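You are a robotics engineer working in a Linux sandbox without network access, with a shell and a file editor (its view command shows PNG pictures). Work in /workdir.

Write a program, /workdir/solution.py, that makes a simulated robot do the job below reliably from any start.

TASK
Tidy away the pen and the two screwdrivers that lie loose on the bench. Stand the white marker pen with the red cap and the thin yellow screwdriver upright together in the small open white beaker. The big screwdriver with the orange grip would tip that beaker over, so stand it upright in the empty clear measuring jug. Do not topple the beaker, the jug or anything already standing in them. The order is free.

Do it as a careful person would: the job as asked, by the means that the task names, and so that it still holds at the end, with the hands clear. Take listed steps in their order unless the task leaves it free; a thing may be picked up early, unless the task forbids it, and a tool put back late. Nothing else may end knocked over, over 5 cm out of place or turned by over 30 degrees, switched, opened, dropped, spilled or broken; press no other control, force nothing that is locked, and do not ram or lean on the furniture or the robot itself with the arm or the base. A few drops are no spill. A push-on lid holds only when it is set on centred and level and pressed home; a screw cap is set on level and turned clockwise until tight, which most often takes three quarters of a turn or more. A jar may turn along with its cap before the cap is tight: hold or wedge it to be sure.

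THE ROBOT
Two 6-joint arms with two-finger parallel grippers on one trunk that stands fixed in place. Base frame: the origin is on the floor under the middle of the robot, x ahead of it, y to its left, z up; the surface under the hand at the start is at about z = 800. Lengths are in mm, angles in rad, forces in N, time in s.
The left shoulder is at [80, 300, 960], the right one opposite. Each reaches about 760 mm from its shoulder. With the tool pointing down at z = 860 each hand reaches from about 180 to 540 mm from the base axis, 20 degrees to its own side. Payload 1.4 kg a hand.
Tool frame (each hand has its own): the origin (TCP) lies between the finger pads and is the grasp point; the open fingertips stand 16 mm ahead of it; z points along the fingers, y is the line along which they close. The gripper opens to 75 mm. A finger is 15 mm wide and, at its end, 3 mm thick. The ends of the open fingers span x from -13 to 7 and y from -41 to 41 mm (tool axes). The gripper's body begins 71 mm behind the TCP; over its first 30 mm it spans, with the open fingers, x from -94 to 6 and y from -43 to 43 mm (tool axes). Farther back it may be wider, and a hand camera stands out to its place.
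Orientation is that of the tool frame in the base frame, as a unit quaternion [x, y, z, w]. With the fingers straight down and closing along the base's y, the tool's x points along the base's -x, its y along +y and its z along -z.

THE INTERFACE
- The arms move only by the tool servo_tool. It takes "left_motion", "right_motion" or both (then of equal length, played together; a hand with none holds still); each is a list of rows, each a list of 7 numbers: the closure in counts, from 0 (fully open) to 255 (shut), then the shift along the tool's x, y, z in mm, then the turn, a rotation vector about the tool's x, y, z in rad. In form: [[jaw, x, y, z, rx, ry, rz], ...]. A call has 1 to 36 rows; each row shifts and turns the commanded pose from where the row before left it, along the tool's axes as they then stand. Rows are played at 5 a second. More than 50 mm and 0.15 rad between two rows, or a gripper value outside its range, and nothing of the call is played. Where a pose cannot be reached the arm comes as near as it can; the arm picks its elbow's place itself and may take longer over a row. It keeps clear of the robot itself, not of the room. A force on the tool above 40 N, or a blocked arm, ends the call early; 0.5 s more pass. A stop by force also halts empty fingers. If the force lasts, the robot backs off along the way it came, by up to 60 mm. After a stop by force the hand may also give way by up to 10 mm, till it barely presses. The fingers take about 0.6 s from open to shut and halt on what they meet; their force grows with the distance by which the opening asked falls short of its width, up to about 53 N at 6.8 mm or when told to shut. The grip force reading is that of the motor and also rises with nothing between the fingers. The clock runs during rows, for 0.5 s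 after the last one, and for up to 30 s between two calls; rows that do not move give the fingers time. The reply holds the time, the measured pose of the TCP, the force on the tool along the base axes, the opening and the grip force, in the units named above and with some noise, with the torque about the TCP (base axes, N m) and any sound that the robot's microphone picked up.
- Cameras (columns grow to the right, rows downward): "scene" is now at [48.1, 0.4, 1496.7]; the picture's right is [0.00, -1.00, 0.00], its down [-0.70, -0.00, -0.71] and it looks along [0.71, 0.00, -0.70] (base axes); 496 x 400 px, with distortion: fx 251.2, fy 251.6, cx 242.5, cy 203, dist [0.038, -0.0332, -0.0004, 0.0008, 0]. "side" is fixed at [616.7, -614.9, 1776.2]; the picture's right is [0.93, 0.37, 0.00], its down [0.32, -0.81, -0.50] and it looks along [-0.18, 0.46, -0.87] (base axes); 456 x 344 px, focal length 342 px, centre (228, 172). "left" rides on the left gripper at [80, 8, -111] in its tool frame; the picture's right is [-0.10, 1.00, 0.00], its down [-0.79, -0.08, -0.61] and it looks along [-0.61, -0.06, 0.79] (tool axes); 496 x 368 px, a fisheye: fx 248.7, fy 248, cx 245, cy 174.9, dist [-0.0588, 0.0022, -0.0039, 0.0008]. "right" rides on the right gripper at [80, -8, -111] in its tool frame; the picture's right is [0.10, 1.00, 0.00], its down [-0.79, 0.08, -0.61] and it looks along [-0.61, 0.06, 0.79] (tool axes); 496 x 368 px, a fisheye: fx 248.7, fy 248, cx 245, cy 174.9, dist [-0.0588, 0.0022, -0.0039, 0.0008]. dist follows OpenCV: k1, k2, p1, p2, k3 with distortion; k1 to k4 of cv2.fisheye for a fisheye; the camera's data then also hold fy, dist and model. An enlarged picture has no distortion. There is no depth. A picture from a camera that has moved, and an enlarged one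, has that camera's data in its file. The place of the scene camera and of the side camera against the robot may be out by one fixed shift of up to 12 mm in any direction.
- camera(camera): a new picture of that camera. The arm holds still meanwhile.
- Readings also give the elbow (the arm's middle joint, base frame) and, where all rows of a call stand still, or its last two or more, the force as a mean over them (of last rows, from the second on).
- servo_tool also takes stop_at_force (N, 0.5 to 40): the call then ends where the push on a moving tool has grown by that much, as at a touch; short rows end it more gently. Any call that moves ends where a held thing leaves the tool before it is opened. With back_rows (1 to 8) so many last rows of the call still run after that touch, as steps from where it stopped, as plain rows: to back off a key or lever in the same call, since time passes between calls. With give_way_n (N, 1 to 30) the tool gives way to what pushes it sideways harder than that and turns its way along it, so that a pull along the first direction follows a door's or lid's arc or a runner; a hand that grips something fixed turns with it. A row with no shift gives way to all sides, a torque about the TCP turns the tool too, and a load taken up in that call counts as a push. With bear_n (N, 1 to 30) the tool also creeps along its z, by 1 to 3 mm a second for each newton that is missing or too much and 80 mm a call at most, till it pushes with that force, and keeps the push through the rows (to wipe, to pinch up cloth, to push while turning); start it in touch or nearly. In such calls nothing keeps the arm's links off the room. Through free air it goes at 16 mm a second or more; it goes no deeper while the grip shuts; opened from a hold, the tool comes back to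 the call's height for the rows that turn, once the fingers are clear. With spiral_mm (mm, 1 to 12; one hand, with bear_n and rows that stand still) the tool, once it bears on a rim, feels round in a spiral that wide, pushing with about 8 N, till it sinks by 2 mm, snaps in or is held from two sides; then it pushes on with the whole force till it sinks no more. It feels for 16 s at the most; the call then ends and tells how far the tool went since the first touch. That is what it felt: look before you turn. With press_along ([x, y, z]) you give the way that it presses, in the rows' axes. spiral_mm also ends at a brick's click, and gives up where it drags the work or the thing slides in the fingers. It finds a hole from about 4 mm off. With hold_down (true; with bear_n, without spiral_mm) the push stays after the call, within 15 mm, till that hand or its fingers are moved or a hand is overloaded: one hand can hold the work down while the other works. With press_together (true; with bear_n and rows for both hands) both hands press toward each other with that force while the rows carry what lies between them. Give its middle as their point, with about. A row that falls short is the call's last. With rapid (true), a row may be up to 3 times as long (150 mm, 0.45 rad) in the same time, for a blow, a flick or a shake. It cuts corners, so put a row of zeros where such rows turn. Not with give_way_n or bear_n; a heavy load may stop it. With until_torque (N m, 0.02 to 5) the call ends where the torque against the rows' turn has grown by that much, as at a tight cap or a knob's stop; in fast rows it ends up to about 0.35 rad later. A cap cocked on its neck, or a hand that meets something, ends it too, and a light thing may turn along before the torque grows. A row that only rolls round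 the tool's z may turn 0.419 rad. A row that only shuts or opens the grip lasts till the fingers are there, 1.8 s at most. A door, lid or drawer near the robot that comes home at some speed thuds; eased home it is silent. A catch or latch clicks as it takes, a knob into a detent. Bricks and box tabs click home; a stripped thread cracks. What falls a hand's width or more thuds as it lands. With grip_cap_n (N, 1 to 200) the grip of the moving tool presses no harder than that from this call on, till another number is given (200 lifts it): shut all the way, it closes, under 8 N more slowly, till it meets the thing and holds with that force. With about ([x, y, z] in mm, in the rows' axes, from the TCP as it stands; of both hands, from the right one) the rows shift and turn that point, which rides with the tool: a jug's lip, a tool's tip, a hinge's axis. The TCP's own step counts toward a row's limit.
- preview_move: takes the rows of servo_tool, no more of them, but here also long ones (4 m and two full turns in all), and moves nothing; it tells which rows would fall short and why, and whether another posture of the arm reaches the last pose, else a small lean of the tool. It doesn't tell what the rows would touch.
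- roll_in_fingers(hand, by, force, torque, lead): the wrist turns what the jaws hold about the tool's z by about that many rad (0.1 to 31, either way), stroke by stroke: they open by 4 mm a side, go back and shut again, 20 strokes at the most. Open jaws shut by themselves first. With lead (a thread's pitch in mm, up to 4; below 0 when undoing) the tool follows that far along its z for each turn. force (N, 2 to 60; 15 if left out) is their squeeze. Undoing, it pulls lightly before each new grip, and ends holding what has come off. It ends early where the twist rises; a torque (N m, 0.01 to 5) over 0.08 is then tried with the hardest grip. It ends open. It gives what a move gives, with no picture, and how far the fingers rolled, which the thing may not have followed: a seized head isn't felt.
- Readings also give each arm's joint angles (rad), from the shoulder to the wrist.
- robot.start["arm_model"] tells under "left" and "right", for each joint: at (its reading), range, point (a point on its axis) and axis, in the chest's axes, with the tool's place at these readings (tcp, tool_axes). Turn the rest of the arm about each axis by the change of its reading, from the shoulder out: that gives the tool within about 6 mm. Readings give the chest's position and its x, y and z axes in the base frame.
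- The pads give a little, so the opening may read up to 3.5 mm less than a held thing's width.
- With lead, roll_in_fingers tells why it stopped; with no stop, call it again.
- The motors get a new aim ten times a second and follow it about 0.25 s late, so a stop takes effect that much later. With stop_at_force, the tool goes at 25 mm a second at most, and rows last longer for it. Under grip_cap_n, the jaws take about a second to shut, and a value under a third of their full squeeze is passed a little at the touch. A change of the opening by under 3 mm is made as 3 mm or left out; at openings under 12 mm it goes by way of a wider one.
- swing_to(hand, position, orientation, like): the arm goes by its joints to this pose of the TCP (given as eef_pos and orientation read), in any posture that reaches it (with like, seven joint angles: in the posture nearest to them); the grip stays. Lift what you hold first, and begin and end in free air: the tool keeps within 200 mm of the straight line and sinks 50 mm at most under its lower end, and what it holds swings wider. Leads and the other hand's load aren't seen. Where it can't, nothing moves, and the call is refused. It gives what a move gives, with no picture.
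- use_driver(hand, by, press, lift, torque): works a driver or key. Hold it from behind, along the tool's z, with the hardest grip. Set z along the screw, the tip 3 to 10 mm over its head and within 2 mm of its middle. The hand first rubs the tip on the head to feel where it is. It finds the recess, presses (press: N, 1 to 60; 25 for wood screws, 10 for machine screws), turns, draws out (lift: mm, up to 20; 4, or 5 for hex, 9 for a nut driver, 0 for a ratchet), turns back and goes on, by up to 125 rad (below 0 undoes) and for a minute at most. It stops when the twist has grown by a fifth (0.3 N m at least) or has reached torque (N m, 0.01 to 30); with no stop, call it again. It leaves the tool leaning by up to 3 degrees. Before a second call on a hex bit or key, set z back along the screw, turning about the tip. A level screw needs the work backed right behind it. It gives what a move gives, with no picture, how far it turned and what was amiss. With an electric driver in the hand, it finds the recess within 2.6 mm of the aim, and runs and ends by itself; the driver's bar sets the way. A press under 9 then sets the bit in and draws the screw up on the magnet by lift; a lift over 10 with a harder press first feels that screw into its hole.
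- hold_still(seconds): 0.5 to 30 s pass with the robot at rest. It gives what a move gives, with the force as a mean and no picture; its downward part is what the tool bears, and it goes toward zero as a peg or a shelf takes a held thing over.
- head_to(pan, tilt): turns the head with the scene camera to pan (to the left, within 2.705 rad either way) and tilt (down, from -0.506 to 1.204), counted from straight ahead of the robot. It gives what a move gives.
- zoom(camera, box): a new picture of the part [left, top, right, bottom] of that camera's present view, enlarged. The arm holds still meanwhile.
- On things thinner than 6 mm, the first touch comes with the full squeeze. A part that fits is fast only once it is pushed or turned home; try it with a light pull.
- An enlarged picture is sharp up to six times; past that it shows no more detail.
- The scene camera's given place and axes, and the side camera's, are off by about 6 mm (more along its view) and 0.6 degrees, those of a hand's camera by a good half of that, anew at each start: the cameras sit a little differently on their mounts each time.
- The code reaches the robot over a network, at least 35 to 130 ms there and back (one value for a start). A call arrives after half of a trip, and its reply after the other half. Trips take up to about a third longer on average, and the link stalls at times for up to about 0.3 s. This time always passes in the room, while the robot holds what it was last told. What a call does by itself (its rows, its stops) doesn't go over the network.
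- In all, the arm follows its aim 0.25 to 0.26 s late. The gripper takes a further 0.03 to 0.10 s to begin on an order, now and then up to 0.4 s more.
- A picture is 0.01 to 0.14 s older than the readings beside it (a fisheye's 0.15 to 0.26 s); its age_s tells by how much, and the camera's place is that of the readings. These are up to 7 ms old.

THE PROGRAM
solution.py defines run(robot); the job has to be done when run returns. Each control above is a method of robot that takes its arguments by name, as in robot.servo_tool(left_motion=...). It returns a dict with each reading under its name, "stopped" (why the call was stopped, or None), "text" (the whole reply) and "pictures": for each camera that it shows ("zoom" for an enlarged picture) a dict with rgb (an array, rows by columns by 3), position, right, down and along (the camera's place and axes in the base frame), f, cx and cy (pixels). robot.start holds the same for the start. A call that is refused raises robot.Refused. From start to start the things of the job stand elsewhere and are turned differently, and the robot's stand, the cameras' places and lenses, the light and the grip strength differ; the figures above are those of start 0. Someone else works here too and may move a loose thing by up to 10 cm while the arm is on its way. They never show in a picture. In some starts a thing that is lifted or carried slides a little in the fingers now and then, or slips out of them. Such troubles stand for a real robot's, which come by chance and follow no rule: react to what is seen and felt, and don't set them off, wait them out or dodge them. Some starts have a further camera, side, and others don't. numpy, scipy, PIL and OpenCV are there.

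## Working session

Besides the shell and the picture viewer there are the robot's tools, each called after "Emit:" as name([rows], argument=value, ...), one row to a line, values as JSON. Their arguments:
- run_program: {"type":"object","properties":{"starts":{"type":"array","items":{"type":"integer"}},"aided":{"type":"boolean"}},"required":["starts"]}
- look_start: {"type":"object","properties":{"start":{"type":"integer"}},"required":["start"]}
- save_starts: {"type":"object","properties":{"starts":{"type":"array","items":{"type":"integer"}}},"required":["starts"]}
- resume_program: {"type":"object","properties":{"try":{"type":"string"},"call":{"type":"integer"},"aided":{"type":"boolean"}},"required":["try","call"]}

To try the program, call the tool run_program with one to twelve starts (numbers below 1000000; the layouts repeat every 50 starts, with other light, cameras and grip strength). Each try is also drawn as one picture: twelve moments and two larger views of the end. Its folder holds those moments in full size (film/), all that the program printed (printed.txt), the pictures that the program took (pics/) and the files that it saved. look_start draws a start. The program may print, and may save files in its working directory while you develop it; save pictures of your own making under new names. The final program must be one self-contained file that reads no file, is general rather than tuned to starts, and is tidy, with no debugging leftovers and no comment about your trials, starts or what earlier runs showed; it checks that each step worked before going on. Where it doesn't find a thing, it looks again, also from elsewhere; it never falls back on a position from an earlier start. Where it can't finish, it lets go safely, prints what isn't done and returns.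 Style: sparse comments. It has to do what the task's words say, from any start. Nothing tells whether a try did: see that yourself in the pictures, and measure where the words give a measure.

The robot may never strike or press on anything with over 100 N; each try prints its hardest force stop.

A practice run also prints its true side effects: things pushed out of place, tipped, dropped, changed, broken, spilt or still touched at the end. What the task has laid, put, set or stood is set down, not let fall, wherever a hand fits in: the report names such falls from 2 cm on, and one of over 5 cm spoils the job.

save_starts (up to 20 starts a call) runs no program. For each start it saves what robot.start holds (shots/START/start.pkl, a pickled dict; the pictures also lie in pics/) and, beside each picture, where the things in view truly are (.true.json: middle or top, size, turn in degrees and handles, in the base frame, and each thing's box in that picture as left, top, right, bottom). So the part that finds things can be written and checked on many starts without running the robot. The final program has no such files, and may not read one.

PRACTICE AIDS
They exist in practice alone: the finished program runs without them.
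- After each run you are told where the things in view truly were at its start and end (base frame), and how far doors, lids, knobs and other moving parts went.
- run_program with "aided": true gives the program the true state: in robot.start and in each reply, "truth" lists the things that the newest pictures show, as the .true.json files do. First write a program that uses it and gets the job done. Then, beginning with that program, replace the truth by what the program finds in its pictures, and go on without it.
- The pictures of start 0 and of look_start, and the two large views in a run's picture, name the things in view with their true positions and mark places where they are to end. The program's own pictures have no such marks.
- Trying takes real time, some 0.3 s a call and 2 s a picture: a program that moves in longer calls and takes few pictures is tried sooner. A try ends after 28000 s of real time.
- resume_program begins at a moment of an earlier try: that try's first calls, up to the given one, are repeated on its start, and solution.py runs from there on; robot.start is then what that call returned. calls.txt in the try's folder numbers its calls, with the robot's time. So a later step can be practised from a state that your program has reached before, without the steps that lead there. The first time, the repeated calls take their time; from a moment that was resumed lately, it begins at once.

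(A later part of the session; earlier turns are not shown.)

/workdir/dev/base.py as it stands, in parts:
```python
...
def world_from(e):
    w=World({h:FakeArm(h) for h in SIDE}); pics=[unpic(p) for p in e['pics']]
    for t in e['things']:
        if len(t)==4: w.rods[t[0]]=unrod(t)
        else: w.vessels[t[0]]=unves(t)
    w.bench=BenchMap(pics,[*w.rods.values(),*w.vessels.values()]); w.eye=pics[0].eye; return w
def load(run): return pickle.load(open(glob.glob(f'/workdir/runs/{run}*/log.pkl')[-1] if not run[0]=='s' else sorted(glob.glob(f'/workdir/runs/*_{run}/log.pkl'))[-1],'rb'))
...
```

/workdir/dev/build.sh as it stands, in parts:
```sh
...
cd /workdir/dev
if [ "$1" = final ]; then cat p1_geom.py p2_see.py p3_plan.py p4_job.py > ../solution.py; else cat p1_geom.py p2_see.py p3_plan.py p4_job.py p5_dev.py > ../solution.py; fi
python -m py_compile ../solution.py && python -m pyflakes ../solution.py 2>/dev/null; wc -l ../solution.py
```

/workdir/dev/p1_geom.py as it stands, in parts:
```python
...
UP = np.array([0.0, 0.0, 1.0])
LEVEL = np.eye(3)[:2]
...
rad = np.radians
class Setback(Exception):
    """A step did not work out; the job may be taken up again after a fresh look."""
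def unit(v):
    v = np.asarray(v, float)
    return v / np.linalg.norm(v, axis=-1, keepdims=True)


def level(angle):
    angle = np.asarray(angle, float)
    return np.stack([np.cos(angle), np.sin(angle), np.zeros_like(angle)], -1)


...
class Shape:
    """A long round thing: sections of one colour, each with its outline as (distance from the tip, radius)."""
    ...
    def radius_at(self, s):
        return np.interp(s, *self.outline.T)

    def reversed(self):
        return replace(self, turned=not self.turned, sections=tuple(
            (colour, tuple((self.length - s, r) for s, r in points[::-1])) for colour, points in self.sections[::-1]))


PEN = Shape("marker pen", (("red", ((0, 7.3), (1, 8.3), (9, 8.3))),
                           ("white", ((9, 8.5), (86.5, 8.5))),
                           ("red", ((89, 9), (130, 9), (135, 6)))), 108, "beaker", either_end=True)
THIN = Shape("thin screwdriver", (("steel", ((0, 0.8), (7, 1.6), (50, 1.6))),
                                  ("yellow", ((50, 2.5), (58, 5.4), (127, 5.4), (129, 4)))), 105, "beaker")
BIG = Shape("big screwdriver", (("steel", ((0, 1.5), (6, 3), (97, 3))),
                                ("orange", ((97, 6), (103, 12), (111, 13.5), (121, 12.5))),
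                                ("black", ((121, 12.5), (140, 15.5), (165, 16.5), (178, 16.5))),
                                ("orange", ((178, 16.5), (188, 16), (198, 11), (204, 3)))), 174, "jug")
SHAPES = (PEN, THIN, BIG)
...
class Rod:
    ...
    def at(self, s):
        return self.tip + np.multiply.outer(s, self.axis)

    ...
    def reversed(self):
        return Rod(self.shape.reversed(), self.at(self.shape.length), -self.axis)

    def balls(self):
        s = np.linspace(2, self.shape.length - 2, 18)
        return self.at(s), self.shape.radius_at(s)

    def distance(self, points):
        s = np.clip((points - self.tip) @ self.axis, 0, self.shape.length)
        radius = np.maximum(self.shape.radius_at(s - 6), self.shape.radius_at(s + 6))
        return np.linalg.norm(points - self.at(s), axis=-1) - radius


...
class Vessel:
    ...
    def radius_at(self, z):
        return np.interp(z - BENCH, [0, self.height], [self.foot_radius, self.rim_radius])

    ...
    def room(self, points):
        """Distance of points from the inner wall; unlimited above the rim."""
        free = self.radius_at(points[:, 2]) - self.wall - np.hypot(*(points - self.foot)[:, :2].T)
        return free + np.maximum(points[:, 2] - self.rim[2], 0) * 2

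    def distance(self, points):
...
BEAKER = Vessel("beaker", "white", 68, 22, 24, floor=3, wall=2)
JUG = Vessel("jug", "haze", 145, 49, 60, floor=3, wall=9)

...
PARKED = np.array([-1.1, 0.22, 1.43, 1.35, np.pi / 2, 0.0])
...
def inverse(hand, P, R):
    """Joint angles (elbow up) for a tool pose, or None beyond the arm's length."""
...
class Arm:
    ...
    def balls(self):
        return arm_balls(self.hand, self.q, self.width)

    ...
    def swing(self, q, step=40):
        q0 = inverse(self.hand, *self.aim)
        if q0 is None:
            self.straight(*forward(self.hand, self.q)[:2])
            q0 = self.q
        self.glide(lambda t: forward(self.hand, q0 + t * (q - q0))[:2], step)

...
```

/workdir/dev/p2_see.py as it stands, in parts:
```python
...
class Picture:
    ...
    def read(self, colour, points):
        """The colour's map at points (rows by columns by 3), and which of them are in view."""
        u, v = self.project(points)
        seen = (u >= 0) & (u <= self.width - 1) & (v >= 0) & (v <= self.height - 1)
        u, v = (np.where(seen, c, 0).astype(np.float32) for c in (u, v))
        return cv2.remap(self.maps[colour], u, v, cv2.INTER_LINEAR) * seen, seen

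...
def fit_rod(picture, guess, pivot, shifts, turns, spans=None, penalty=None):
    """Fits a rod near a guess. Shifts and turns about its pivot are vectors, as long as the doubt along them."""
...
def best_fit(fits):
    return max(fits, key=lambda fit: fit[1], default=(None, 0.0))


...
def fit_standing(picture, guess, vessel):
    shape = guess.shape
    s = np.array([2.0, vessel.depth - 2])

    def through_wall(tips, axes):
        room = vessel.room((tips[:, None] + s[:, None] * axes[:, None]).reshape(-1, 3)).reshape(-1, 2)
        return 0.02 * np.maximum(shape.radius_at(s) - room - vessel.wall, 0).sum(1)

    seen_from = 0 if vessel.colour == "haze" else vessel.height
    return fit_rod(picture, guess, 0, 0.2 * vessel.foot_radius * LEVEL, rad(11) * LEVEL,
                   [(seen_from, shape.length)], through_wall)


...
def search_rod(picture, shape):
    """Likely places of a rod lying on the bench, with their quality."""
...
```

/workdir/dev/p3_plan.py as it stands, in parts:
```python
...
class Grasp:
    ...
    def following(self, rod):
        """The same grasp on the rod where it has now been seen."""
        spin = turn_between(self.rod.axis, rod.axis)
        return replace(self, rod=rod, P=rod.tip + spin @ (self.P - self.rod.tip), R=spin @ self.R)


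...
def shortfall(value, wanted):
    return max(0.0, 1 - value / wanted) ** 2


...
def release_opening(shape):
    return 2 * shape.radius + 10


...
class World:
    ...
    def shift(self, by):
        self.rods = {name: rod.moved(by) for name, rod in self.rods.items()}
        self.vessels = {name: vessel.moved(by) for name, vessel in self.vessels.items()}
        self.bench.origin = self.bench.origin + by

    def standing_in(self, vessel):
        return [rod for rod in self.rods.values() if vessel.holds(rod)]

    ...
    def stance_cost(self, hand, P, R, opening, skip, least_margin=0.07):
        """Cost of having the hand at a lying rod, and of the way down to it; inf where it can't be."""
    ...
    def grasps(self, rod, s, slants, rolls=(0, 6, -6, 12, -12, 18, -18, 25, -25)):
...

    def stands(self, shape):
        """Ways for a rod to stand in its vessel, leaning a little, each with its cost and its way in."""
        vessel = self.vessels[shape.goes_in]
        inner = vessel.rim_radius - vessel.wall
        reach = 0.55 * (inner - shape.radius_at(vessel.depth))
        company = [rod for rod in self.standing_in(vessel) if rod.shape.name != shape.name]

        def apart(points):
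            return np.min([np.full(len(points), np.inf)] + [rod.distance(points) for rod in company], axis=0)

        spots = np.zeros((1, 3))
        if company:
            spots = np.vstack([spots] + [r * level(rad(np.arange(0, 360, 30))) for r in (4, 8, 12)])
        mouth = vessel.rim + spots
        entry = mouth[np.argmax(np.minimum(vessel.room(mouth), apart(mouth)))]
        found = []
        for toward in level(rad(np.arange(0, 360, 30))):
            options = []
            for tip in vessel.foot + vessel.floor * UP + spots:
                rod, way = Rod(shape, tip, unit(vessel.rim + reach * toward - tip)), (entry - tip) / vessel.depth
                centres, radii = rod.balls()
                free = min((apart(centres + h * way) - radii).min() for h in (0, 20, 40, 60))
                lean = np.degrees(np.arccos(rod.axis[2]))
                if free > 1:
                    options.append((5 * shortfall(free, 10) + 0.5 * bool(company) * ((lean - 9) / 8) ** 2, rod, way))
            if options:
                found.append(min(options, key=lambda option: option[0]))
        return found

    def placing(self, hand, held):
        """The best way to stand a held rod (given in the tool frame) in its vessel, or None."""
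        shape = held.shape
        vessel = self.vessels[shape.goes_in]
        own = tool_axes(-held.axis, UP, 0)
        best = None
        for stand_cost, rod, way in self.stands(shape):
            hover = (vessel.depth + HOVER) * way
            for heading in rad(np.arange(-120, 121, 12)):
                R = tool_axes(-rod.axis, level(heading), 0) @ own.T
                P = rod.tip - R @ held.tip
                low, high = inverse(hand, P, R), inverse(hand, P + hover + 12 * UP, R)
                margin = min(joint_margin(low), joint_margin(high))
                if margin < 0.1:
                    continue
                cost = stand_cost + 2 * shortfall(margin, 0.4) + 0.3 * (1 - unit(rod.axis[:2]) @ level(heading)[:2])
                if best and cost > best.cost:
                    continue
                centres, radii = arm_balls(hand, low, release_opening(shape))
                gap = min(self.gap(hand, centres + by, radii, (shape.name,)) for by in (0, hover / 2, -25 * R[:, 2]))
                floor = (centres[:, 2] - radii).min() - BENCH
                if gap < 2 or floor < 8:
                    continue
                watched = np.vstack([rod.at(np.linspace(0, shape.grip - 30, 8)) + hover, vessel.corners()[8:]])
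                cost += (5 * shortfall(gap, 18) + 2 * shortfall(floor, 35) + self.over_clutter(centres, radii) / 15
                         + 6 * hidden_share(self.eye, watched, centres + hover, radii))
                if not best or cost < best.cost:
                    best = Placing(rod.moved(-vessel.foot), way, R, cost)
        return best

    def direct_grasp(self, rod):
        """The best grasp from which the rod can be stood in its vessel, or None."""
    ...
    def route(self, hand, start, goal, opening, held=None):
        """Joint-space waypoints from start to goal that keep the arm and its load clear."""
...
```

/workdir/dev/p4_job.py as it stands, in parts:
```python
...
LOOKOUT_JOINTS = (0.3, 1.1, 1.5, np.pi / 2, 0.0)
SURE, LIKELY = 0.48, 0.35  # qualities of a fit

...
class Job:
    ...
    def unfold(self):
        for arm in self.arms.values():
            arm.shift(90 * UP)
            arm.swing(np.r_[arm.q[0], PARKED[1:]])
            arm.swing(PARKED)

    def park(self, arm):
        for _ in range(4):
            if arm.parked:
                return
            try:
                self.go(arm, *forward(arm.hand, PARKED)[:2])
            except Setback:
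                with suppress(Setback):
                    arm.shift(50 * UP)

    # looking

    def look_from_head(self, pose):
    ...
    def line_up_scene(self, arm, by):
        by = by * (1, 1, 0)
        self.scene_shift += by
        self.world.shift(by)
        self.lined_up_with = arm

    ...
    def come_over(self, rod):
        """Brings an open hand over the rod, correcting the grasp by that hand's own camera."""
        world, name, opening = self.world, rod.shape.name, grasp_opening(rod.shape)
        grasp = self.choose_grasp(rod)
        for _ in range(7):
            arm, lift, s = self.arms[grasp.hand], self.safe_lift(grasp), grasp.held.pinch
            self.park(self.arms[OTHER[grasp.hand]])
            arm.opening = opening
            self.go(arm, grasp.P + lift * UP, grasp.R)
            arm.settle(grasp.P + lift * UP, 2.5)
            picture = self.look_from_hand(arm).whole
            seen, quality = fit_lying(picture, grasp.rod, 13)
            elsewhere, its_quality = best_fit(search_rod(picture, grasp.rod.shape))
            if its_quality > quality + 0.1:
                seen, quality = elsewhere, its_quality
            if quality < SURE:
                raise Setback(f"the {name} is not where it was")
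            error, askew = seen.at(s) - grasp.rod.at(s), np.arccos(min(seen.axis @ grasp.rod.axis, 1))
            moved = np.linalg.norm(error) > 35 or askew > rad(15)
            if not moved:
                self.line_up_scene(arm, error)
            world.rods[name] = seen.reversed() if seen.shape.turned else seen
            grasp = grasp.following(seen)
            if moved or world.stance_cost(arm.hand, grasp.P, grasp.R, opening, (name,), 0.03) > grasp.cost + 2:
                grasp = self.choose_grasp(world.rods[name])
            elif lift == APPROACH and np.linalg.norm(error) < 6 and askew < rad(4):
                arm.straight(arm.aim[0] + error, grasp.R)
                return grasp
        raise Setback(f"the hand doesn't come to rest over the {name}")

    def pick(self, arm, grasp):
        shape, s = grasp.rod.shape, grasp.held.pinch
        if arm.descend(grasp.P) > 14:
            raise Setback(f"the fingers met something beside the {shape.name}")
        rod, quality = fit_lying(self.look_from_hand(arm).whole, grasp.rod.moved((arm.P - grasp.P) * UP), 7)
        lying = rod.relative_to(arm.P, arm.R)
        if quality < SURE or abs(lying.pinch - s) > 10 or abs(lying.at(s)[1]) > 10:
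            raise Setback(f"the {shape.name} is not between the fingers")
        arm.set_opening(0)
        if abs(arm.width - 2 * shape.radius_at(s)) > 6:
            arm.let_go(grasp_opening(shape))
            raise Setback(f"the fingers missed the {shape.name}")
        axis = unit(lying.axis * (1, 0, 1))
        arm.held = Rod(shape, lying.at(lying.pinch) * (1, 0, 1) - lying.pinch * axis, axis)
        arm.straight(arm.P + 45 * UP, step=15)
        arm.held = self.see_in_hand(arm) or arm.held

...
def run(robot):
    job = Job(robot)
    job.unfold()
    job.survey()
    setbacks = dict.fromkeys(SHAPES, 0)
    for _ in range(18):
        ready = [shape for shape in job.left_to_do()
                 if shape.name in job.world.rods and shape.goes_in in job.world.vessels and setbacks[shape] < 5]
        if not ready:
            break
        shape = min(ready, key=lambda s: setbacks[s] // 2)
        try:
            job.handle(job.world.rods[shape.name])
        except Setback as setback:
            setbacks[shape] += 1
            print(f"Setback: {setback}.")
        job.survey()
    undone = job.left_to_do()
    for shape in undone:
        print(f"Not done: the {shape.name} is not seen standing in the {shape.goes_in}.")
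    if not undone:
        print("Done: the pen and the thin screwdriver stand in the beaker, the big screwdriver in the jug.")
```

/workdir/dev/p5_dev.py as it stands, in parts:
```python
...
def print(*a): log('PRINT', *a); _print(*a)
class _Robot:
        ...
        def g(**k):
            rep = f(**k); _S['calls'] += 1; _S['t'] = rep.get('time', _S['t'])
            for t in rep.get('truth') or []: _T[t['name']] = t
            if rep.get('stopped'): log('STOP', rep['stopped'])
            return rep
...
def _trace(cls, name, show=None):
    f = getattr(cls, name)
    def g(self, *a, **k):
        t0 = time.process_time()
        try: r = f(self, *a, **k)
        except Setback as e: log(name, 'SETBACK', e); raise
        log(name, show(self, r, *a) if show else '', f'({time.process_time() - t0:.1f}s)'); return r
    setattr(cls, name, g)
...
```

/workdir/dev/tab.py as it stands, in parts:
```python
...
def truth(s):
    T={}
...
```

```bash
cd /workdir/dev; cat p5_dev.py; cat rep.sh; cat base.py; cat sh.py; cat t5.py; ls ../runs
```

```text
# ======== dev only
import pickle, sys, time, traceback
_out = open('out.txt', 'w', buffering=1)
_LOG = []; _T = {}; _S = dict(t=0.0, robot=None, job=None, calls=0)
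_N = {'marker pen': 'marker pen', 'thin screwdriver': 'precision driver', 'big screwdriver': 'cross screwdriver', 'beaker': 'concentrate beaker', 'jug': 'measuring jug'}
np.set_printoptions(precision=1, suppress=True, linewidth=200)
_print = print
def log(*a): _print(f"[{_S['t']:6.1f} #{_S['calls']}]", *a, file=_out)
def print(*a): log('PRINT', *a); _print(*a)
class _Robot:
    def __init__(s, r): s.r = r; s.start = r.start; s.Refused = r.Refused
    def __getattr__(s, n):
        f = getattr(s.r, n)
        def g(**k):
            rep = f(**k); _S['calls'] += 1; _S['t'] = rep.get('time', _S['t'])
            for t in rep.get('truth') or []: _T[t['name']] = t
            if rep.get('stopped'): log('STOP', rep['stopped'])
            return rep
        return g
def _small(p):
    d = dict(p.data); d['rgb'] = cv2.imencode('.jpg', d['rgb'], [cv2.IMWRITE_JPEG_QUALITY, 97, cv2.IMWRITE_JPEG_SAMPLING_FACTOR, cv2.IMWRITE_JPEG_SAMPLING_FACTOR_444])[1]; d['position'] = p.eye; return d
def _who():
    names = [f.name for f in traceback.extract_stack()]
    return None if any(n.startswith('search_') for n in names) else [n for n in names if n in vars(Job) or n in ('fit_standing',)][-1]
_fr, _fv = fit_rod, fit_vessel
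def _pack(r): return (r.shape.name, r.shape.turned, r.tip, r.axis)
def fit_rod(picture, guess, pivot, *a, **k):
    r, q = _fr(picture, guess, pivot, *a, **k); w = _who()
    if w:
        t = _T.get(_N[r.shape.name]); c = r.at(r.shape.length / 2)
        log('   ', w, r.shape.name, f'q {q:.2f}', 'd', r.at(pivot) - guess.at(pivot), 'dtip', r.tip - guess.tip, f'ang {np.degrees(np.arccos(min(1, r.axis @ guess.axis))):.1f}', 'c', c, f"err {c - t['centre']}" if t else '', f'#{len(_LOG)}')
        _LOG.append(dict(tag=w, pic=_small(picture), guess=_pack(guess), fit=_pack(r), q=q, pivot=pivot, truth=dict(_T), t=_S['t'], arms={h: (a.P, a.R, a.width) for h, a in _S['job'].arms.items()}))
    return r, q
def fit_vessel(picture, guess, *a, **k):
    v, q = _fv(picture, guess, *a, **k); w = _who()
    if w:
        t = _T.get(_N[v.name]); e = ''
        if t: e = 'err ' + str((v.foot - t['centre'] + (14 * level(rad(t['yaw'])) if v.name == 'jug' else 0))[:2])
        log('   ', w, v.name, f'q {q:.2f}', 'd', v.foot - guess.foot, 'at', v.foot, e, f'#{len(_LOG)}')
        _LOG.append(dict(tag=w, pic=_small(picture), vessel=(v.name, v.foot, v.handle), q=q, truth=dict(_T), t=_S['t']))
    return v, q
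def _trace(cls, name, show=None):
    f = getattr(cls, name)
    def g(self, *a, **k):
        t0 = time.process_time()
        try: r = f(self, *a, **k)
        except Setback as e: log(name, 'SETBACK', e); raise
        log(name, show(self, r, *a) if show else '', f'({time.process_time() - t0:.1f}s)'); return r
    setattr(cls, name, g)
_trace(Job, 'choose_grasp', lambda s, g, rod: f'{rod.shape.name} {g.hand} turned={g.rod.shape.turned} slant {np.degrees(g.slant):.0f} cost {g.cost:.2f} later {g.later_cost:.2f} lay {g.lay_at[0] if g.lay_at else None}')
_trace(World, 'placing', None) if 0 else None
_trace(Job, 'survey', lambda s, r: f'left {[x.name for x in s.left_to_do()]} shift {s.scene_shift}')
_trace(Job, 'pick', lambda s, _, arm, g: f'pinch {arm.held.pinch:.1f} at {arm.held.at(arm.held.pinch)} axis {np.round(arm.held.axis, 2).tolist()} w {arm.width}')
_trace(Job, 'aim_at_vessel', lambda s, p, arm: f'pinch {arm.held.pinch:.1f} droop {arm.droop:.1f} cost {p.cost:.2f} spot {p.rod.tip} axis {np.round(p.rod.axis, 2).tolist()} way {np.round(p.way, 2).tolist()} z {np.round(arm.R[:, 2], 2).tolist()} shift {s.scene_shift}')
_trace(Arm, 'descend', lambda s, h, P, *a: f'height {h:.1f} off {s.P - P} lag {s.aim[0] - s.P}')
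for _n in ('come_over', 'lay', 'lower_in', 'stand'): _trace(Job, _n)
_init = Job.__init__
def _i(self, robot): _init(self, robot); _S['job'] = self
Job.__init__ = _i
_bm = BenchMap.__init__
def _b(self, pictures, things):
    _bm(self, pictures, things)
    _LOG.append(dict(tag='map', pics=[_small(p) for p in pictures], t=_S['t'], things=[_pack(t) if isinstance(t, Rod) else (t.name, t.foot, t.handle) for t in things], truth=dict(_T)))
BenchMap.__init__ = _b
_run = run
def run(robot):
    try: _run(_Robot(robot))
    except Exception: log('CRASH', traceback.format_exc()); _print('CRASH')
    finally: pickle.dump(_LOG, open('log.pkl', 'wb'))
#!/bin/bash
# brief report of dev logs: rep.sh 009
for d in /workdir/runs/$1*; do echo "== $d"; grep -E "SETBACK|CRASH|Error|STOP|choose_grasp|aim_at|descend|PRINT|^  File" $d/out.txt | cut -c1-${2:-170}; done
import sys,time,pickle,glob; sys.path.insert(0,'/workdir/dev')
from tab import truth
for f in ('p1_geom','p2_see','p3_plan'): exec(compile(open(f'/workdir/dev/{f}.py').read(),f,'exec'))
NAMES={'marker pen':PEN,'precision driver':THIN,'cross screwdriver':BIG}
np.set_printoptions(precision=1,suppress=True,linewidth=170)
def true_rod(t):
    sh=NAMES[t['name']]; y,e=rad(t['yaw']),rad(t['tilt']); d=level(y)*np.cos(e)
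    d=d+np.sin(e)*UP*(1 if sh is PEN else -1); ax=d if sh is PEN else -d
    return Rod(sh,np.array(t['centre'])-ax*sh.length/2,ax)
def true_vessel(t):
    c=t['centre']; f=np.array([c[0],c[1],800.]); d=level(rad(t['yaw']))
    return replace(BEAKER,foot=f) if 'beaker' in t['name'] else replace(JUG,foot=f-14*d,handle=d)
def draw(pic,things,scale=1.0,gamma=0.8):
    im=cv2.resize((255*(pic.data['rgb'][...,::-1]/255.)**gamma).astype(np.uint8),None,fx=scale,fy=scale,interpolation=cv2.INTER_CUBIC)
    def line(P,col=(0,255,0)):
        u,v=pic.project(np.array(P)); 
        cv2.polylines(im,[np.rint(((np.c_[u,v].clip(-3e3,3e3)+.5)*scale-.5)*8).astype(np.int32)],False,col,1,cv2.LINE_AA,3)
    for t in things:
        if isinstance(t,Rod):
            n=unit(np.cross(t.axis,t.tip-pic.eye)); m=np.cross(n,t.axis); o=t.shape.outline
            for sg in(-1,1): line(t.at(o[:,0])+sg*o[:,1:]*n)
            a=np.linspace(0,6.3,20)[:,None]
            for c,pts in t.shape.sections:
                for s,r in (pts[0],pts[-1]): line(t.at(s)+r*(np.cos(a)*n+np.sin(a)*m),(255,255,0))
        else:
            c=level(np.linspace(0,6.3,40)); line(t.foot+t.foot_radius*c); line(t.rim+t.rim_radius*c)
            if t.handle is not None: line([t.foot+r*t.handle+h*UP for r,h in((60,130),(93,130),(93,35))])
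    return im
def sheet(ims,cols,out='/workdir/dev/m1.png'):
    h=max(i.shape[0] for i in ims); w=max(i.shape[1] for i in ims); M=np.zeros(((len(ims)+cols-1)//cols*h,cols*w,3),np.uint8)
    for k,i in enumerate(ims): M[k//cols*h:k//cols*h+i.shape[0],k%cols*w:k%cols*w+i.shape[1]]=i
    cv2.imwrite(out,M)
SH={s.name:s for s in SHAPES}
def unpic(d):
    d=dict(d); d['rgb']=cv2.imdecode(d['rgb'],1); return Picture(d)
def unrod(t): return Rod(SH[t[0]].reversed() if t[1] else SH[t[0]],t[2],t[3])
def unves(t): return replace(BEAKER if t[0]=='beaker' else JUG,foot=t[1],handle=t[2])
class FakeArm:
    def __init__(s,h): s.hand=h; s.q=PARKED; s.width=75
    def balls(s): return arm_balls(s.hand,s.q,s.width)
def world_from(e):
    w=World({h:FakeArm(h) for h in SIDE}); pics=[unpic(p) for p in e['pics']]
    for t in e['things']:
        if len(t)==4: w.rods[t[0]]=unrod(t)
        else: w.vessels[t[0]]=unves(t)
    w.bench=BenchMap(pics,[*w.rods.values(),*w.vessels.values()]); w.eye=pics[0].eye; return w
def load(run): return pickle.load(open(glob.glob(f'/workdir/runs/{run}*/log.pkl')[-1] if not run[0]=='s' else sorted(glob.glob(f'/workdir/runs/*_{run}/log.pkl'))[-1],'rb'))
def show(L,idx,cols=4,scale=0.8,out='/workdir/dev/m1.png'):
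    ims=[]
    for i in idx:
        e=L[i]
        if e['tag']=='map': ims+=[draw(unpic(p),[unrod(t) if len(t)==4 else unves(t) for t in e['things']],scale) for p in e['pics']]; continue
        im=draw(unpic(e['pic']),[unrod(e['fit']) if 'fit' in e else unves(e['vessel'])],scale)
        cv2.putText(im,f"{i} {e['tag']} {e['q']:.2f}",(4,14),0,0.45,(0,255,255),1); ims.append(im)
    sheet(ims,cols,out)
exec(open('/workdir/dev/base.py').read())
# usage: sh.py cols scale run:i,j,k ...
ims=[]
for a in sys.argv[3:]:
    run,idx=a.split(':'); L=load(run)
    for i in map(int,idx.split(',')):
        e=L[i]; sc=float(sys.argv[2])
        if e['tag']=='map': ims+=[draw(unpic(p),[unrod(t) if len(t)==4 else unves(t) for t in e['things']],sc) for p in e['pics']]; continue
        im=draw(unpic(e['pic']),[unrod(e['fit']) if 'fit' in e else unves(e['vessel'])],sc)
        cv2.putText(im,f"{run} {i} {e['tag']} {e['q']:.2f}",(4,14),0,0.45,(0,255,255),1); ims.append(im)
sheet(ims,int(sys.argv[1]))
exec(open('/workdir/dev/base.py').read())
for run in ('008_start13','008_start2'):
  L=load(run)
  for e in [e for e in L if e['tag']=='map'][:4]:
    w=world_from(e)
    for n,r in w.rods.items():
        if r.axis[2]>.5: continue
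        t0=time.time(); g=w.direct_grasp(r)
        if not g: print(n,'none'); continue
        goal=inverse(g.hand,g.P+50*UP,g.R); t1=time.time(); rt=w.route(g.hand,PARKED,goal,60); p=w.placing(g.hand,g.held)
        print(n,round(g.cost,2),round(g.later_cost,2),len(rt),round(t1-t0,1),round(time.time()-t1,1),p.rod.tip,p.rod.axis*65,p.way*65)
003_start0
004_start0
005_start13
006_start0
006_start1
006_start13
007_start13
008_start13
008_start2
009_start13
009_start2
009_start21
009_start5
```

```bash
cd /workdir/runs; ls 009_start21; grep -n -i -E "width|servo" 009_start21/calls.txt | head -5; grep -n -B8 -A3 "missed" 009_start21/out.txt | head -50 | cut -c1-220
```

```text
calls.txt
film
film.png
log.pkl
out.txt
pics
printed.txt
solution.py
1:1 1.8 s servo_tool
2:2 2.8 s servo_tool
3:3 6.4 s servo_tool
4:4 8.2 s servo_tool
5:5 9.2 s servo_tool
76-[ 157.0 #142]     find_lying big screwdriver q 0.27 d [-5.4  7.6  0. ] dtip [-11.    6.9   0. ] ang 2.6 c [ 422.7 -278.4  816.5] err [-18.3 191.6   1.5] #55
77-[ 157.0 #142] survey left ['thin screwdriver', 'big screwdriver'] shift [ 2.4 -3.2  0. ] (1.7s)
78-[ 157.0 #142] choose_grasp big screwdriver right turned=False slant 12 cost 0.00 later 0.35 lay None (0.7s)
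79-[ 169.5 #146]     come_over big screwdriver q 0.59 d [-11.4   4.1   0. ] dtip [-14.1   3.9   0. ] ang 1.2 c [ 433.8 -458.6  816.5] err [-7.2 11.4  1.5] #57
80-[ 173.3 #151]     come_over big screwdriver q 0.60 d [-1.1 -0.9  0. ] dtip [-3.1 -1.   0. ] ang 0.9 c [ 432.3 -459.4  816.5] err [-8.7 10.6  1.5] #58
81-[ 174.7 #152] come_over  (1.6s)
82-[ 183.6 #162] descend height -4.2 off [ 0.2 -0.7 -4.2] lag [ -3.4   0.3 -14.1] (0.0s)
83-[ 184.4 #164]     pick big screwdriver q 0.63 d [-0.5 -3.   0. ] dtip [-0.8 -3.   0. ] ang 0.1 c [ 431.8 -462.5  812.3] err [-9.2  7.5 -2.7] #59
84:[ 188.2 #166] pick SETBACK the fingers missed the big screwdriver
85:[ 198.9 #169] PRINT Setback: the fingers missed the big screwdriver.
86-[ 198.9 #172]     find_vessel beaker q 0.85 d [-0.7 -0.4  0. ] at [500.8  68.  800. ] err [ 0.8 13. ] #60
87-[ 198.9 #173]     find_vessel jug q 0.76 d [ 2.8 -0.4  0. ] at [ 475.4 -115.7  800. ] err [-5.7  9.4] #61
88-[ 198.9 #174]     fit_standing marker pen q 0.97 d [ 1.3 -0.   0. ] dtip [ 1.3 -0.   0. ] ang 5.4 c [504.4  67.5 870.5] err [-0.6 12.5 -0.5] #62
--
91-[ 198.9 #176]     find_lying big screwdriver q 0.67 d [-0.2 -1.8  0. ] dtip [-0.1 -1.7  0. ] ang 0.1 c [ 433.8 -462.   816.5] err [-6.2 10.   1.5] #65
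92-[ 198.9 #176]     find_lying big screwdriver q 0.28 d [-3.7  6.8  0. ] dtip [-5.   6.5  0. ] ang 0.6 c [ 395.6 -278.8  816.5] err [-44.4 193.2   1.5] #66
93-[ 198.9 #176] survey left ['thin screwdriver', 'big screwdriver'] shift [-8.2  0.2  0. ] (1.4s)
94-[ 198.9 #176] choose_grasp big screwdriver right turned=False slant 12 cost 0.00 later 0.35 lay None (0.7s)
95-[ 213.0 #182]     come_over big screwdriver q 0.61 d [-2.2 -0.   0. ] dtip [-7.  -0.9  0. ] ang 2.3 c [ 430.8 -462.1  816.5] err [-9.2  9.9  1.5] #68
96-[ 214.4 #183] come_over  (1.2s)
97-[ 221.5 #191] descend height -4.7 off [-1.  -0.9 -4.7] lag [ -0.5   2.2 -12.5] (0.0s)
98-[ 222.3 #193]     pick big screwdriver q 0.65 d [ 0.4 -0.9  0. ] dtip [ 0.9 -0.8  0. ] ang 0.2 c [ 431.3 -463.   811.8] err [-8.7  9.  -3.2] #69
99:[ 225.9 #195] pick SETBACK the fingers missed the big screwdriver
100:[ 237.1 #198] PRINT Setback: the fingers missed the big screwdriver.
101-[ 237.1 #201]     find_vessel beaker q 0.84 d [-0.9 -0.6  0. ] at [500.5  68.3 800. ] err [ 0.5 13.3] #70
102-[ 237.1 #202]     find_vessel jug q 0.76 d [ 2.6 -0.4  0. ] at [ 474.9 -115.3  800. ] err [-6.1  9.7] #71
103-[ 237.1 #203]     fit_standing marker pen q 0.97 d [ 1.2 -0.1  0. ] dtip [ 1.2 -0.1  0. ] ang 5.5 c [504.1  67.8 870.5] err [-0.9 12.8 -0.5] #72
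--
128-[ 237.1 #219]     find_lying big screwdriver q 0.69 d [-0.1 -1.5  0. ] dtip [-0.1 -1.5  0. ] ang 0.0 c [ 431.7 -463.5  816.5] err [-7.3 10.5  1.5] #91
129-[ 237.1 #219]     find_lying big screwdriver q 0.28 d [-2.9  7.1  0. ] dtip [-2.8  7.2  0. ] ang 0.1 c [ 383.3 -282.8  816.5] err [-55.7 191.2   1.5] #92
130-[ 237.1 #219] survey left ['thin screwdriver', 'big screwdriver'] shift [-8.4  0.5  0. ] (2.0s)
131-[ 237.1 #219] choose_grasp big screwdriver right turned=False slant 19 cost 0.05 later 0.44 lay None (0.7s)
132-[ 274.4 #224]     come_over big screwdriver q 0.59 d [-1.4  0.1  0. ] dtip [-7.1 -1.2  0. ] ang 2.7 c [ 429.4 -463.6  816.5] err [-9.6 10.4  1.5] #94
133-[ 275.9 #225] come_over  (1.4s)
134-[ 283.8 #234] descend height -6.0 off [-0.5 -1.  -6. ] lag [ -0.7   2.5 -13.2] (0.0s)
135-[ 284.6 #236]     pick big screwdriver q 0.68 d [-0.5 -3.6  0. ] dtip [-0.6 -3.6  0. ] ang 0.0 c [ 428.9 -467.2  810.5] err [-10.1   6.8  -4.5] #95
136:[ 288.3 #238] pick SETBACK the fingers missed the big screwdriver
137:[ 299.4 #241] PRINT Setback: the fingers missed the big screwdriver.
138-[ 299.4 #244]     find_vessel beaker q 0.84 d [-1.  -0.5  0. ] at [501.3  69.  800. ] err [ 1.3 14. ] #96
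139-[ 299.4 #245]     find_vessel jug q 0.75 d [1.8 0.2 0. ] at [ 475.9 -114.4  800. ] err [-5.1 10.6] #97
140-[ 299.4 #246]     fit_standing marker pen q 0.97 d [ 2. -0.  0.] dtip [ 2. -0.  0.] ang 5.5 c [505.4  68.6 870.5] err [ 0.4 13.6 -0.5] #98
--
143-[ 299.4 #248]     find_lying big screwdriver q 0.69 d [-0.1 -1.7  0. ] dtip [-0.1 -1.6  0. ] ang 0.0 c [ 434.9 -463.1  816.5] err [-6.1 11.9  1.5] #101
144-[ 299.4 #248]     find_lying big screwdriver q 0.27 d [-1.9  7.4  0. ] dtip [-0.4  7.8  0. ] ang 0.7 c [ 384.8 -282.7  816.5] err [-56.2 192.3   1.5] #102
145-[ 299.4 #248] survey left ['thin screwdriver', 'big screwdriver'] shift [-7.4  1.2  0. ] (1.9s)
146-[ 299.4 #248] choose_grasp big screwdriver right turned=False slant 19 cost 0.11 later 0.44 lay None (0.7s)
147-[ 313.3 #253]     come_over big screwdriver q 0.59 d [-2.4 -0.4  0. ] dtip [-7.6 -1.8  0. ] ang 2.5 c [ 431.6 -463.7  816.5] err [-9.4 11.3  1.5] #104
148-[ 314.7 #254] come_over  (1.2s)
149-[ 322.6 #263] descend height -6.1 off [-0.8 -0.7 -6.1] lag [  0.2   1.1 -13.3] (0.0s)
150-[ 323.4 #265]     pick big screwdriver q 0.70 d [-0.8 -4.1  0. ] dtip [-1.4 -4.3  0. ] ang 0.3 c [ 430.7 -467.9  810.5] err [-10.3   7.1  -4.5] #105
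```

```bash
cd /workdir/dev && python - <<'EOF'
import re
def sub(f, a, b):
    s=open(f).read(); assert s.count(a)==1, (f,a,s.count(a)); open(f,'w').write(s.replace(a,b))
sub('p1_geom.py','''BIG = Shape("big screwdriver", (("steel", ((0, 1.5), (6, 3), (97, 3))),
                                ("orange", ((97, 6), (103, 12), (111, 13.5), (121, 12.5))),
                                ("black", ((121, 12.5), (140, 15.5), (165, 16.5), (178, 16.5))),
                                ("orange", ((178, 16.5), (188, 16), (198, 11), (204, 3)))), 174, "jug")''',
'''BIG = Shape("big screwdriver", (("steel", ((0, 1.5), (6, 3), (97.5, 3))),
                                ("orange", ((97.5, 7), (100.5, 11.5), (107, 12.4), (120, 12))),
                                ("black", ((120, 12), (140, 16), (165, 16.5), (179.5, 16.5))),
                                ("orange", ((179.5, 16.5), (190, 16.2), (197, 13), (203, 5)))), 172, "jug")''')
sub('p1_geom.py','floor=3, wall=9)','floor=5, wall=3)')
sub('p3_plan.py','return 2 * shape.radius + 10','return 2.5 * shape.radius + 7')
s=open('p3_plan.py').read()
a=s.index('    def stands(self'); b=s.index('    def placing(self')
s=s[:a]+'''    def stands(self, shape):
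        """Ways for a rod to stand in its vessel, leaning almost on the rim, each with its cost and its way in."""
        vessel = self.vessels[shape.goes_in]
        reach = 0.96 * (vessel.rim_radius - vessel.wall) - shape.radius_at(vessel.depth) - 3
        company = [rod for rod in self.standing_in(vessel) if rod.shape.name != shape.name]

        def apart(points):
            return np.min([np.full(len(points), np.inf)] + [rod.distance(points) for rod in company], axis=0)

        compass = level(rad(np.arange(0, 360, 30)))
        spots = np.vstack([np.zeros(3)] + [r * compass for r in (4, 8, 11, 14)])
        mouth = vessel.rim + spots
        entry = mouth[np.argmax(np.minimum(vessel.room(mouth), apart(mouth)))]
        spots = spots[vessel.room(vessel.foot + spots) > shape.radius_at(3)]
        found = []
        for toward in compass:
            options = []
            for tip in vessel.foot + vessel.floor * UP + (spots if company else [-4 * toward]):
                rod, way = Rod(shape, tip, unit(vessel.rim + reach * toward - tip)), (entry - tip) / vessel.depth
                centres, radii = rod.balls()
                free = min((apart(centres + h * way) - radii).min() for h in (0, 20, 40, 60))
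                outward = np.degrees(np.arctan2(rod.axis @ toward, rod.axis[2]))
                lean = np.degrees(np.arccos(rod.axis[2]))
                if free > -4 and lean < 24:
                    cost = 5 * shortfall(free, 8) + 0.5 * ((outward - 10) / 8) ** 2 + ((lean - outward) / 12) ** 2
                    options.append((cost if company else 0, rod, way))
            if options:
                found.append(min(options, key=lambda option: option[0]))
        return found

'''+s[b:]
open('p3_plan.py','w').write(s)
sub('p3_plan.py','+ 0.3 * (1 - unit(rod.axis[:2])','+ 0.6 * (1 - unit(rod.axis[:2])')
sub('p4_job.py','''            arm.shift(90 * UP)
            arm.swing(np.r_[arm.q[0], PARKED[1:]])
            arm.swing(PARKED)
''','''            with suppress(Setback):
                for q in (arm.q - (0, 0.3, 0, 0, 0, 0), np.r_[arm.q[0], PARKED[1:]], PARKED):
                    arm.swing(q)
            self.park(arm)
''')
sub('p4_job.py','SURE, LIKELY = 0.48, 0.35','SURE, LIKELY = 0.55, 0.35')
sub('p4_job.py','''            elsewhere, its_quality = best_fit(search_rod(picture, grasp.rod.shape))
            if its_quality > quality + 0.1:
                seen, quality = elsewhere, its_quality
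            if quality < SURE:
                raise Setback(f"the {name} is not where it was")
            error, askew = seen.at(s) - grasp.rod.at(s), np.arccos(min(seen.axis @ grasp.rod.axis, 1))
            moved = np.linalg.norm(error) > 35 or askew > rad(15)
            if not moved:
                self.line_up_scene(arm, error)
            world.rods[name] = seen.reversed() if seen.shape.turned else seen
            grasp = grasp.following(seen)
            if moved or world.stance_cost(arm.hand, grasp.P, grasp.R, opening, (name,), 0.03) > grasp.cost + 2:
''','''            elsewhere, its_quality = best_fit(search_rod(picture, grasp.rod.shape))
            if its_quality > quality + 0.1:
                seen, quality = elsewhere, its_quality
            error, askew = seen.at(s) - grasp.rod.at(s), np.arccos(min(seen.axis @ grasp.rod.axis, 1))
            if quality < SURE or np.linalg.norm(error) > 40 or askew > rad(15):
                raise Setback(f"the {name} is not where it was")
            self.line_up_scene(arm, error)
            world.rods[name] = seen.reversed() if seen.shape.turned else seen
            grasp = grasp.following(seen)
            if world.stance_cost(arm.hand, grasp.P, grasp.R, opening, (name,), 0.03) > grasp.cost + 2:
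''')
sub('p4_job.py','if abs(arm.width - 2 * shape.radius_at(s)) > 6:','if not 1.2 * shape.radius < arm.width < 2 * shape.radius + 7:')
sub('p4_job.py','key=lambda s: setbacks[s] // 2)','key=lambda s: setbacks[s] // 2 + (s is THIN and PEN in ready))')
sub('p2_see.py','''    return fit_rod(picture, guess, 0, 0.2 * vessel.foot_radius * LEVEL, rad(11) * LEVEL,
                   [(seen_from, shape.length)], through_wall)
''','''    upright = Rod(shape, vessel.foot + vessel.floor * UP, UP)
    return best_fit(fit_rod(picture, rod, 0, doubt * vessel.foot_radius * LEVEL, rad(lean) * LEVEL,
                            [(seen_from, shape.length)], through_wall)
                    for rod, doubt, lean in ((guess, 0.2, 9), (upright, 0.5, 20)))
''')
sub('p5_dev.py',"for _n in ('come_over'","_trace(Arm, 'set_opening', lambda s, _, o: f'{o:.0f} -> width {s.width}')\nfor _n in ('come_over'")
EOF
cat > t5.py <<'EOF'
exec(open('/workdir/dev/base.py').read())
for run in sys.argv[1:]:
  L=load(run)
  for e in [e for e in L if e['tag']=='map'][:4]:
    w=world_from(e); print('--',run,[ (n,np.round(r.axis,2).tolist(), (r.tip-w.vessels[r.shape.goes_in].foot).round(0).tolist()) for n,r in w.rods.items() if r.axis[2]>.5])
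    for n,r in w.rods.items():
        if r.axis[2]>.5: continue
        t0=time.time(); g=w.direct_grasp(r)
        if not g: print(n,'none'); continue
        goal=inverse(g.hand,g.P+50*UP,g.R); t1=time.time(); rt=w.route(g.hand,PARKED,goal,60); p=w.placing(g.hand,g.held)
        print(n,g.hand,round(g.cost,2),round(g.later_cost,2),len(rt),round(t1-t0,1),round(time.time()-t1,1),p.rod.tip,p.rod.axis*65,p.way*65)
EOF
python t5.py 009_start21 009_start2 009_start13; ./build.sh
```

```text
-- 009_start21 []
marker pen left 0.0 0.39 1 0.4 0.2 [-2.   3.5  3. ] [  6.7 -11.5  63.6] [ 2.  -3.5 65. ]
thin screwdriver none
big screwdriver none
-- 009_start21 [('marker pen', [0.03, -0.01, 1.0], [2.0, -0.0, 3.0])]
thin screwdriver none
big screwdriver none
-- 009_start21 [('marker pen', [0.03, -0.01, 1.0], [2.0, 0.0, 3.0])]
thin screwdriver none
big screwdriver none
-- 009_start21 [('marker pen', [0.04, -0.01, 1.0], [2.0, -0.0, 3.0])]
thin screwdriver none
big screwdriver none
-- 009_start2 []
marker pen left 0.56 0.39 1 0.2 0.2 [-2.   3.5  3. ] [  6.7 -11.5  63.6] [ 2.  -3.5 65. ]
thin screwdriver none
big screwdriver right 1.51 0.74 1 0.4 0.2 [-4.  0.  5.] [17.7  0.  62.5] [ 1.9  0.  65. ]
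-- 009_start2 []
marker pen left 0.13 0.25 1 0.3 0.1 [-3.5  2.   3. ] [11.5 -6.7 63.6] [ 3.5 -2.  65. ]
thin screwdriver right 4.84 2.0 4 0.2 0.4 [ 0. -4.  3.] [ 0.  16.2 63. ] [ 0.  4. 65.]
big screwdriver right 1.25 1.03 1 0.5 0.2 [-4.  0.  5.] [17.7  0.  62.5] [ 1.9  0.  65. ]
-- 009_start2 [('marker pen', [0.0, 0.0, 1.0], [0.0, -1.0, 3.0])]
thin screwdriver none
big screwdriver right 1.24 1.03 1 0.5 0.2 [-4.  0.  5.] [17.7  0.  62.5] [ 1.9  0.  65. ]
-- 009_start2 [('marker pen', [-0.0, 0.0, 1.0], [0.0, -0.0, 3.0])]
thin screwdriver none
big screwdriver right 1.28 1.03 1 0.5 0.2 [-4.  0.  5.] [17.7  0.  62.5] [ 1.9  0.  65. ]
-- 009_start13 []
marker pen left 0.0 0.0 1 0.4 0.1 [-2.   3.5  3. ] [  6.7 -11.5  63.6] [ 2.  -3.5 65. ]
thin screwdriver left 0.0 0.0 1 0.2 0.1 [-2.   3.5  3. ] [  8.1 -14.   63. ] [ 2.  -3.5 65. ]
big screwdriver right 0.27 0.94 2 0.7 1.2 [-4.  0.  5.] [17.7  0.  62.5] [ 1.9  0.  65. ]
-- 009_start13 [('marker pen', [-0.01, -0.0, 1.0], [4.0, -0.0, 3.0])]
thin screwdriver left 0.0 7.02 1 0.9 0.2 [-8.  0.  3.] [-3.   6.3 64.6] [-4.1  7.  65. ]
big screwdriver right 0.21 0.94 2 0.7 0.8 [-4.  0.  5.] [17.7  0.  62.5] [ 1.9  0.  65. ]
-- 009_start13 [('marker pen', [-0.0, -0.0, 1.0], [3.0, -0.0, 3.0])]
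thin screwdriver left 0.0 7.53 1 0.8 0.2 [-8.  0.  3.] [-3.   6.3 64.6] [-6.  0. 65.]
big screwdriver right 0.22 0.94 3 0.7 1.6 [-4.  0.  5.] [17.7  0.  62.5] [ 1.9  0.  65. ]
-- 009_start13 [('marker pen', [-0.0, 0.0, 1.0], [3.0, -0.0, 3.0])]
thin screwdriver left 0.0 7.28 1 0.9 0.2 [-8.  0.  3.] [-3.   6.3 64.6] [-4.1  7.  65. ]
big screwdriver right 0.23 0.94 3 0.7 1.6 [-4.  0.  5.] [17.7  0.  62.5] [ 1.9  0.  65. ]
1427 ../solution.py
```

```bash
cd /workdir/dev && grep -E "choose_grasp" ../runs/009_start21/out.txt | cut -c1-200 | head; cat > t9.py <<'EOF'
exec(open('/workdir/dev/base.py').read())
L=load('009_start21')
for e in [e for e in L if e['tag']=='map']:
    w=world_from(e); r=w.rods['big screwdriver']; print(r.tip,r.axis, w.vessels['jug'].foot, w.vessels['jug'].handle)
    gs=w.grasps(r,r.shape.grip,(5,12,19,26)); print(len(gs), [(g.hand,round(g.cost,2)) for g in gs[:3]], len(w.stands(BIG)))
EOF
python t9.py
```

```text
[  14.0 #15] choose_grasp marker pen left turned=True slant 5 cost 0.00 later 0.49 lay None (0.4s)
[  85.9 #82] choose_grasp SETBACK no way to take hold of the thin screwdriver
[  85.9 #89] choose_grasp SETBACK no way to take hold of the thin screwdriver
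[  85.9 #96] choose_grasp big screwdriver right turned=True slant 0 cost 0.00 later 0.05 lay [ 445.2 -419.9  816. ] (1.7s)
[ 157.0 #142] choose_grasp big screwdriver right turned=False slant 12 cost 0.00 later 0.35 lay None (0.7s)
[ 198.9 #176] choose_grasp big screwdriver right turned=False slant 12 cost 0.00 later 0.35 lay None (0.7s)
[ 237.1 #205] choose_grasp SETBACK no way to take hold of the thin screwdriver
[ 237.1 #212] choose_grasp SETBACK no way to take hold of the thin screwdriver
[ 237.1 #219] choose_grasp big screwdriver right turned=False slant 19 cost 0.05 later 0.44 lay None (0.7s)
[ 299.4 #248] choose_grasp big screwdriver right turned=False slant 19 cost 0.11 later 0.44 lay None (0.7s)
[ 585.3 -474.7  816.5] [-0.9  0.5  0. ] [ 483.2 -116.   800. ] [ 1.  -0.1  0. ]
0 [] 12
[ 575.9 -489.   816.5] [-0.9  0.5  0. ] [ 475.1 -130.6  800. ] [ 1.  -0.1  0. ]
0 [] 12
[ 576.4 -489.3  816.5] [-0.9  0.5  0. ] [ 473.8 -130.1  800. ] [ 1.  -0.1  0. ]
0 [] 12
[ 575.5 -489.   816.5] [-0.9  0.5  0. ] [ 473.8 -130.   800. ] [ 1.  -0.1  0. ]
0 [] 12
[ 454.7 -564.2  816.5] [-0.1  1.   0. ] [ 485.3 -119.   800. ] [ 1.  -0.1  0. ]
31 [('right', np.float64(0.0)), ('right', np.float64(0.0)), ('right', np.float64(0.0))] 12
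[ 453.6 -562.   816.5] [-0.2  1.   0. ] [ 475.4 -115.7  800. ] [ 1.  -0.1  0. ]
33 [('right', np.float64(0.0)), ('right', np.float64(0.0)), ('right', np.float64(0.04))] 12
[ 457.6 -561.9  816.5] [-0.3  1.   0. ] [ 474.9 -115.3  800. ] [ 1.  -0.1  0. ]
33 [('right', np.float64(0.04)), ('right', np.float64(0.06)), ('right', np.float64(0.08))] 12
[ 457.7 -561.8  816.5] [-0.3  1.   0. ] [ 474.3 -115.2  800. ] [ 1.  -0.1  0. ]
33 [('right', np.float64(0.05)), ('right', np.float64(0.06)), ('right', np.float64(0.08))] 12
[ 457.8 -562.1  816.5] [-0.3  1.   0. ] [ 474.6 -115.2  800. ] [ 1.  -0.1  0. ]
33 [('right', np.float64(0.05)), ('right', np.float64(0.06)), ('right', np.float64(0.09))] 12
[ 462.7 -561.2  816.5] [-0.3  1.   0. ] [ 475.9 -114.4  800. ] [ 1.  -0.1  0. ]
31 [('right', np.float64(0.06)), ('right', np.float64(0.13)), ('right', np.float64(0.14))] 12
[ 464.7 -561.3  816.5] [-0.3  1.   0. ] [ 476.1 -114.4  800. ] [ 1.  -0.1  0. ]
29 [('right', np.float64(0.16)), ('right', np.float64(0.27)), ('right', np.float64(0.3))] 12
[ 464.3 -561.6  816.5] [-0.3  1.   0. ] [ 476.  -114.5  800. ] [ 1.  -0.1  0. ]
29 [('right', np.float64(0.14)), ('right', np.float64(0.25)), ('right', np.float64(0.28))] 12
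[ 484.1 -557.8  816.5] [-0.3  0.9  0. ] [ 476.  -115.3  800. ] [ 1.  -0.1  0. ]
24 [('right', np.float64(0.4)), ('right', np.float64(0.53)), ('right', np.float64(0.55))] 12
```

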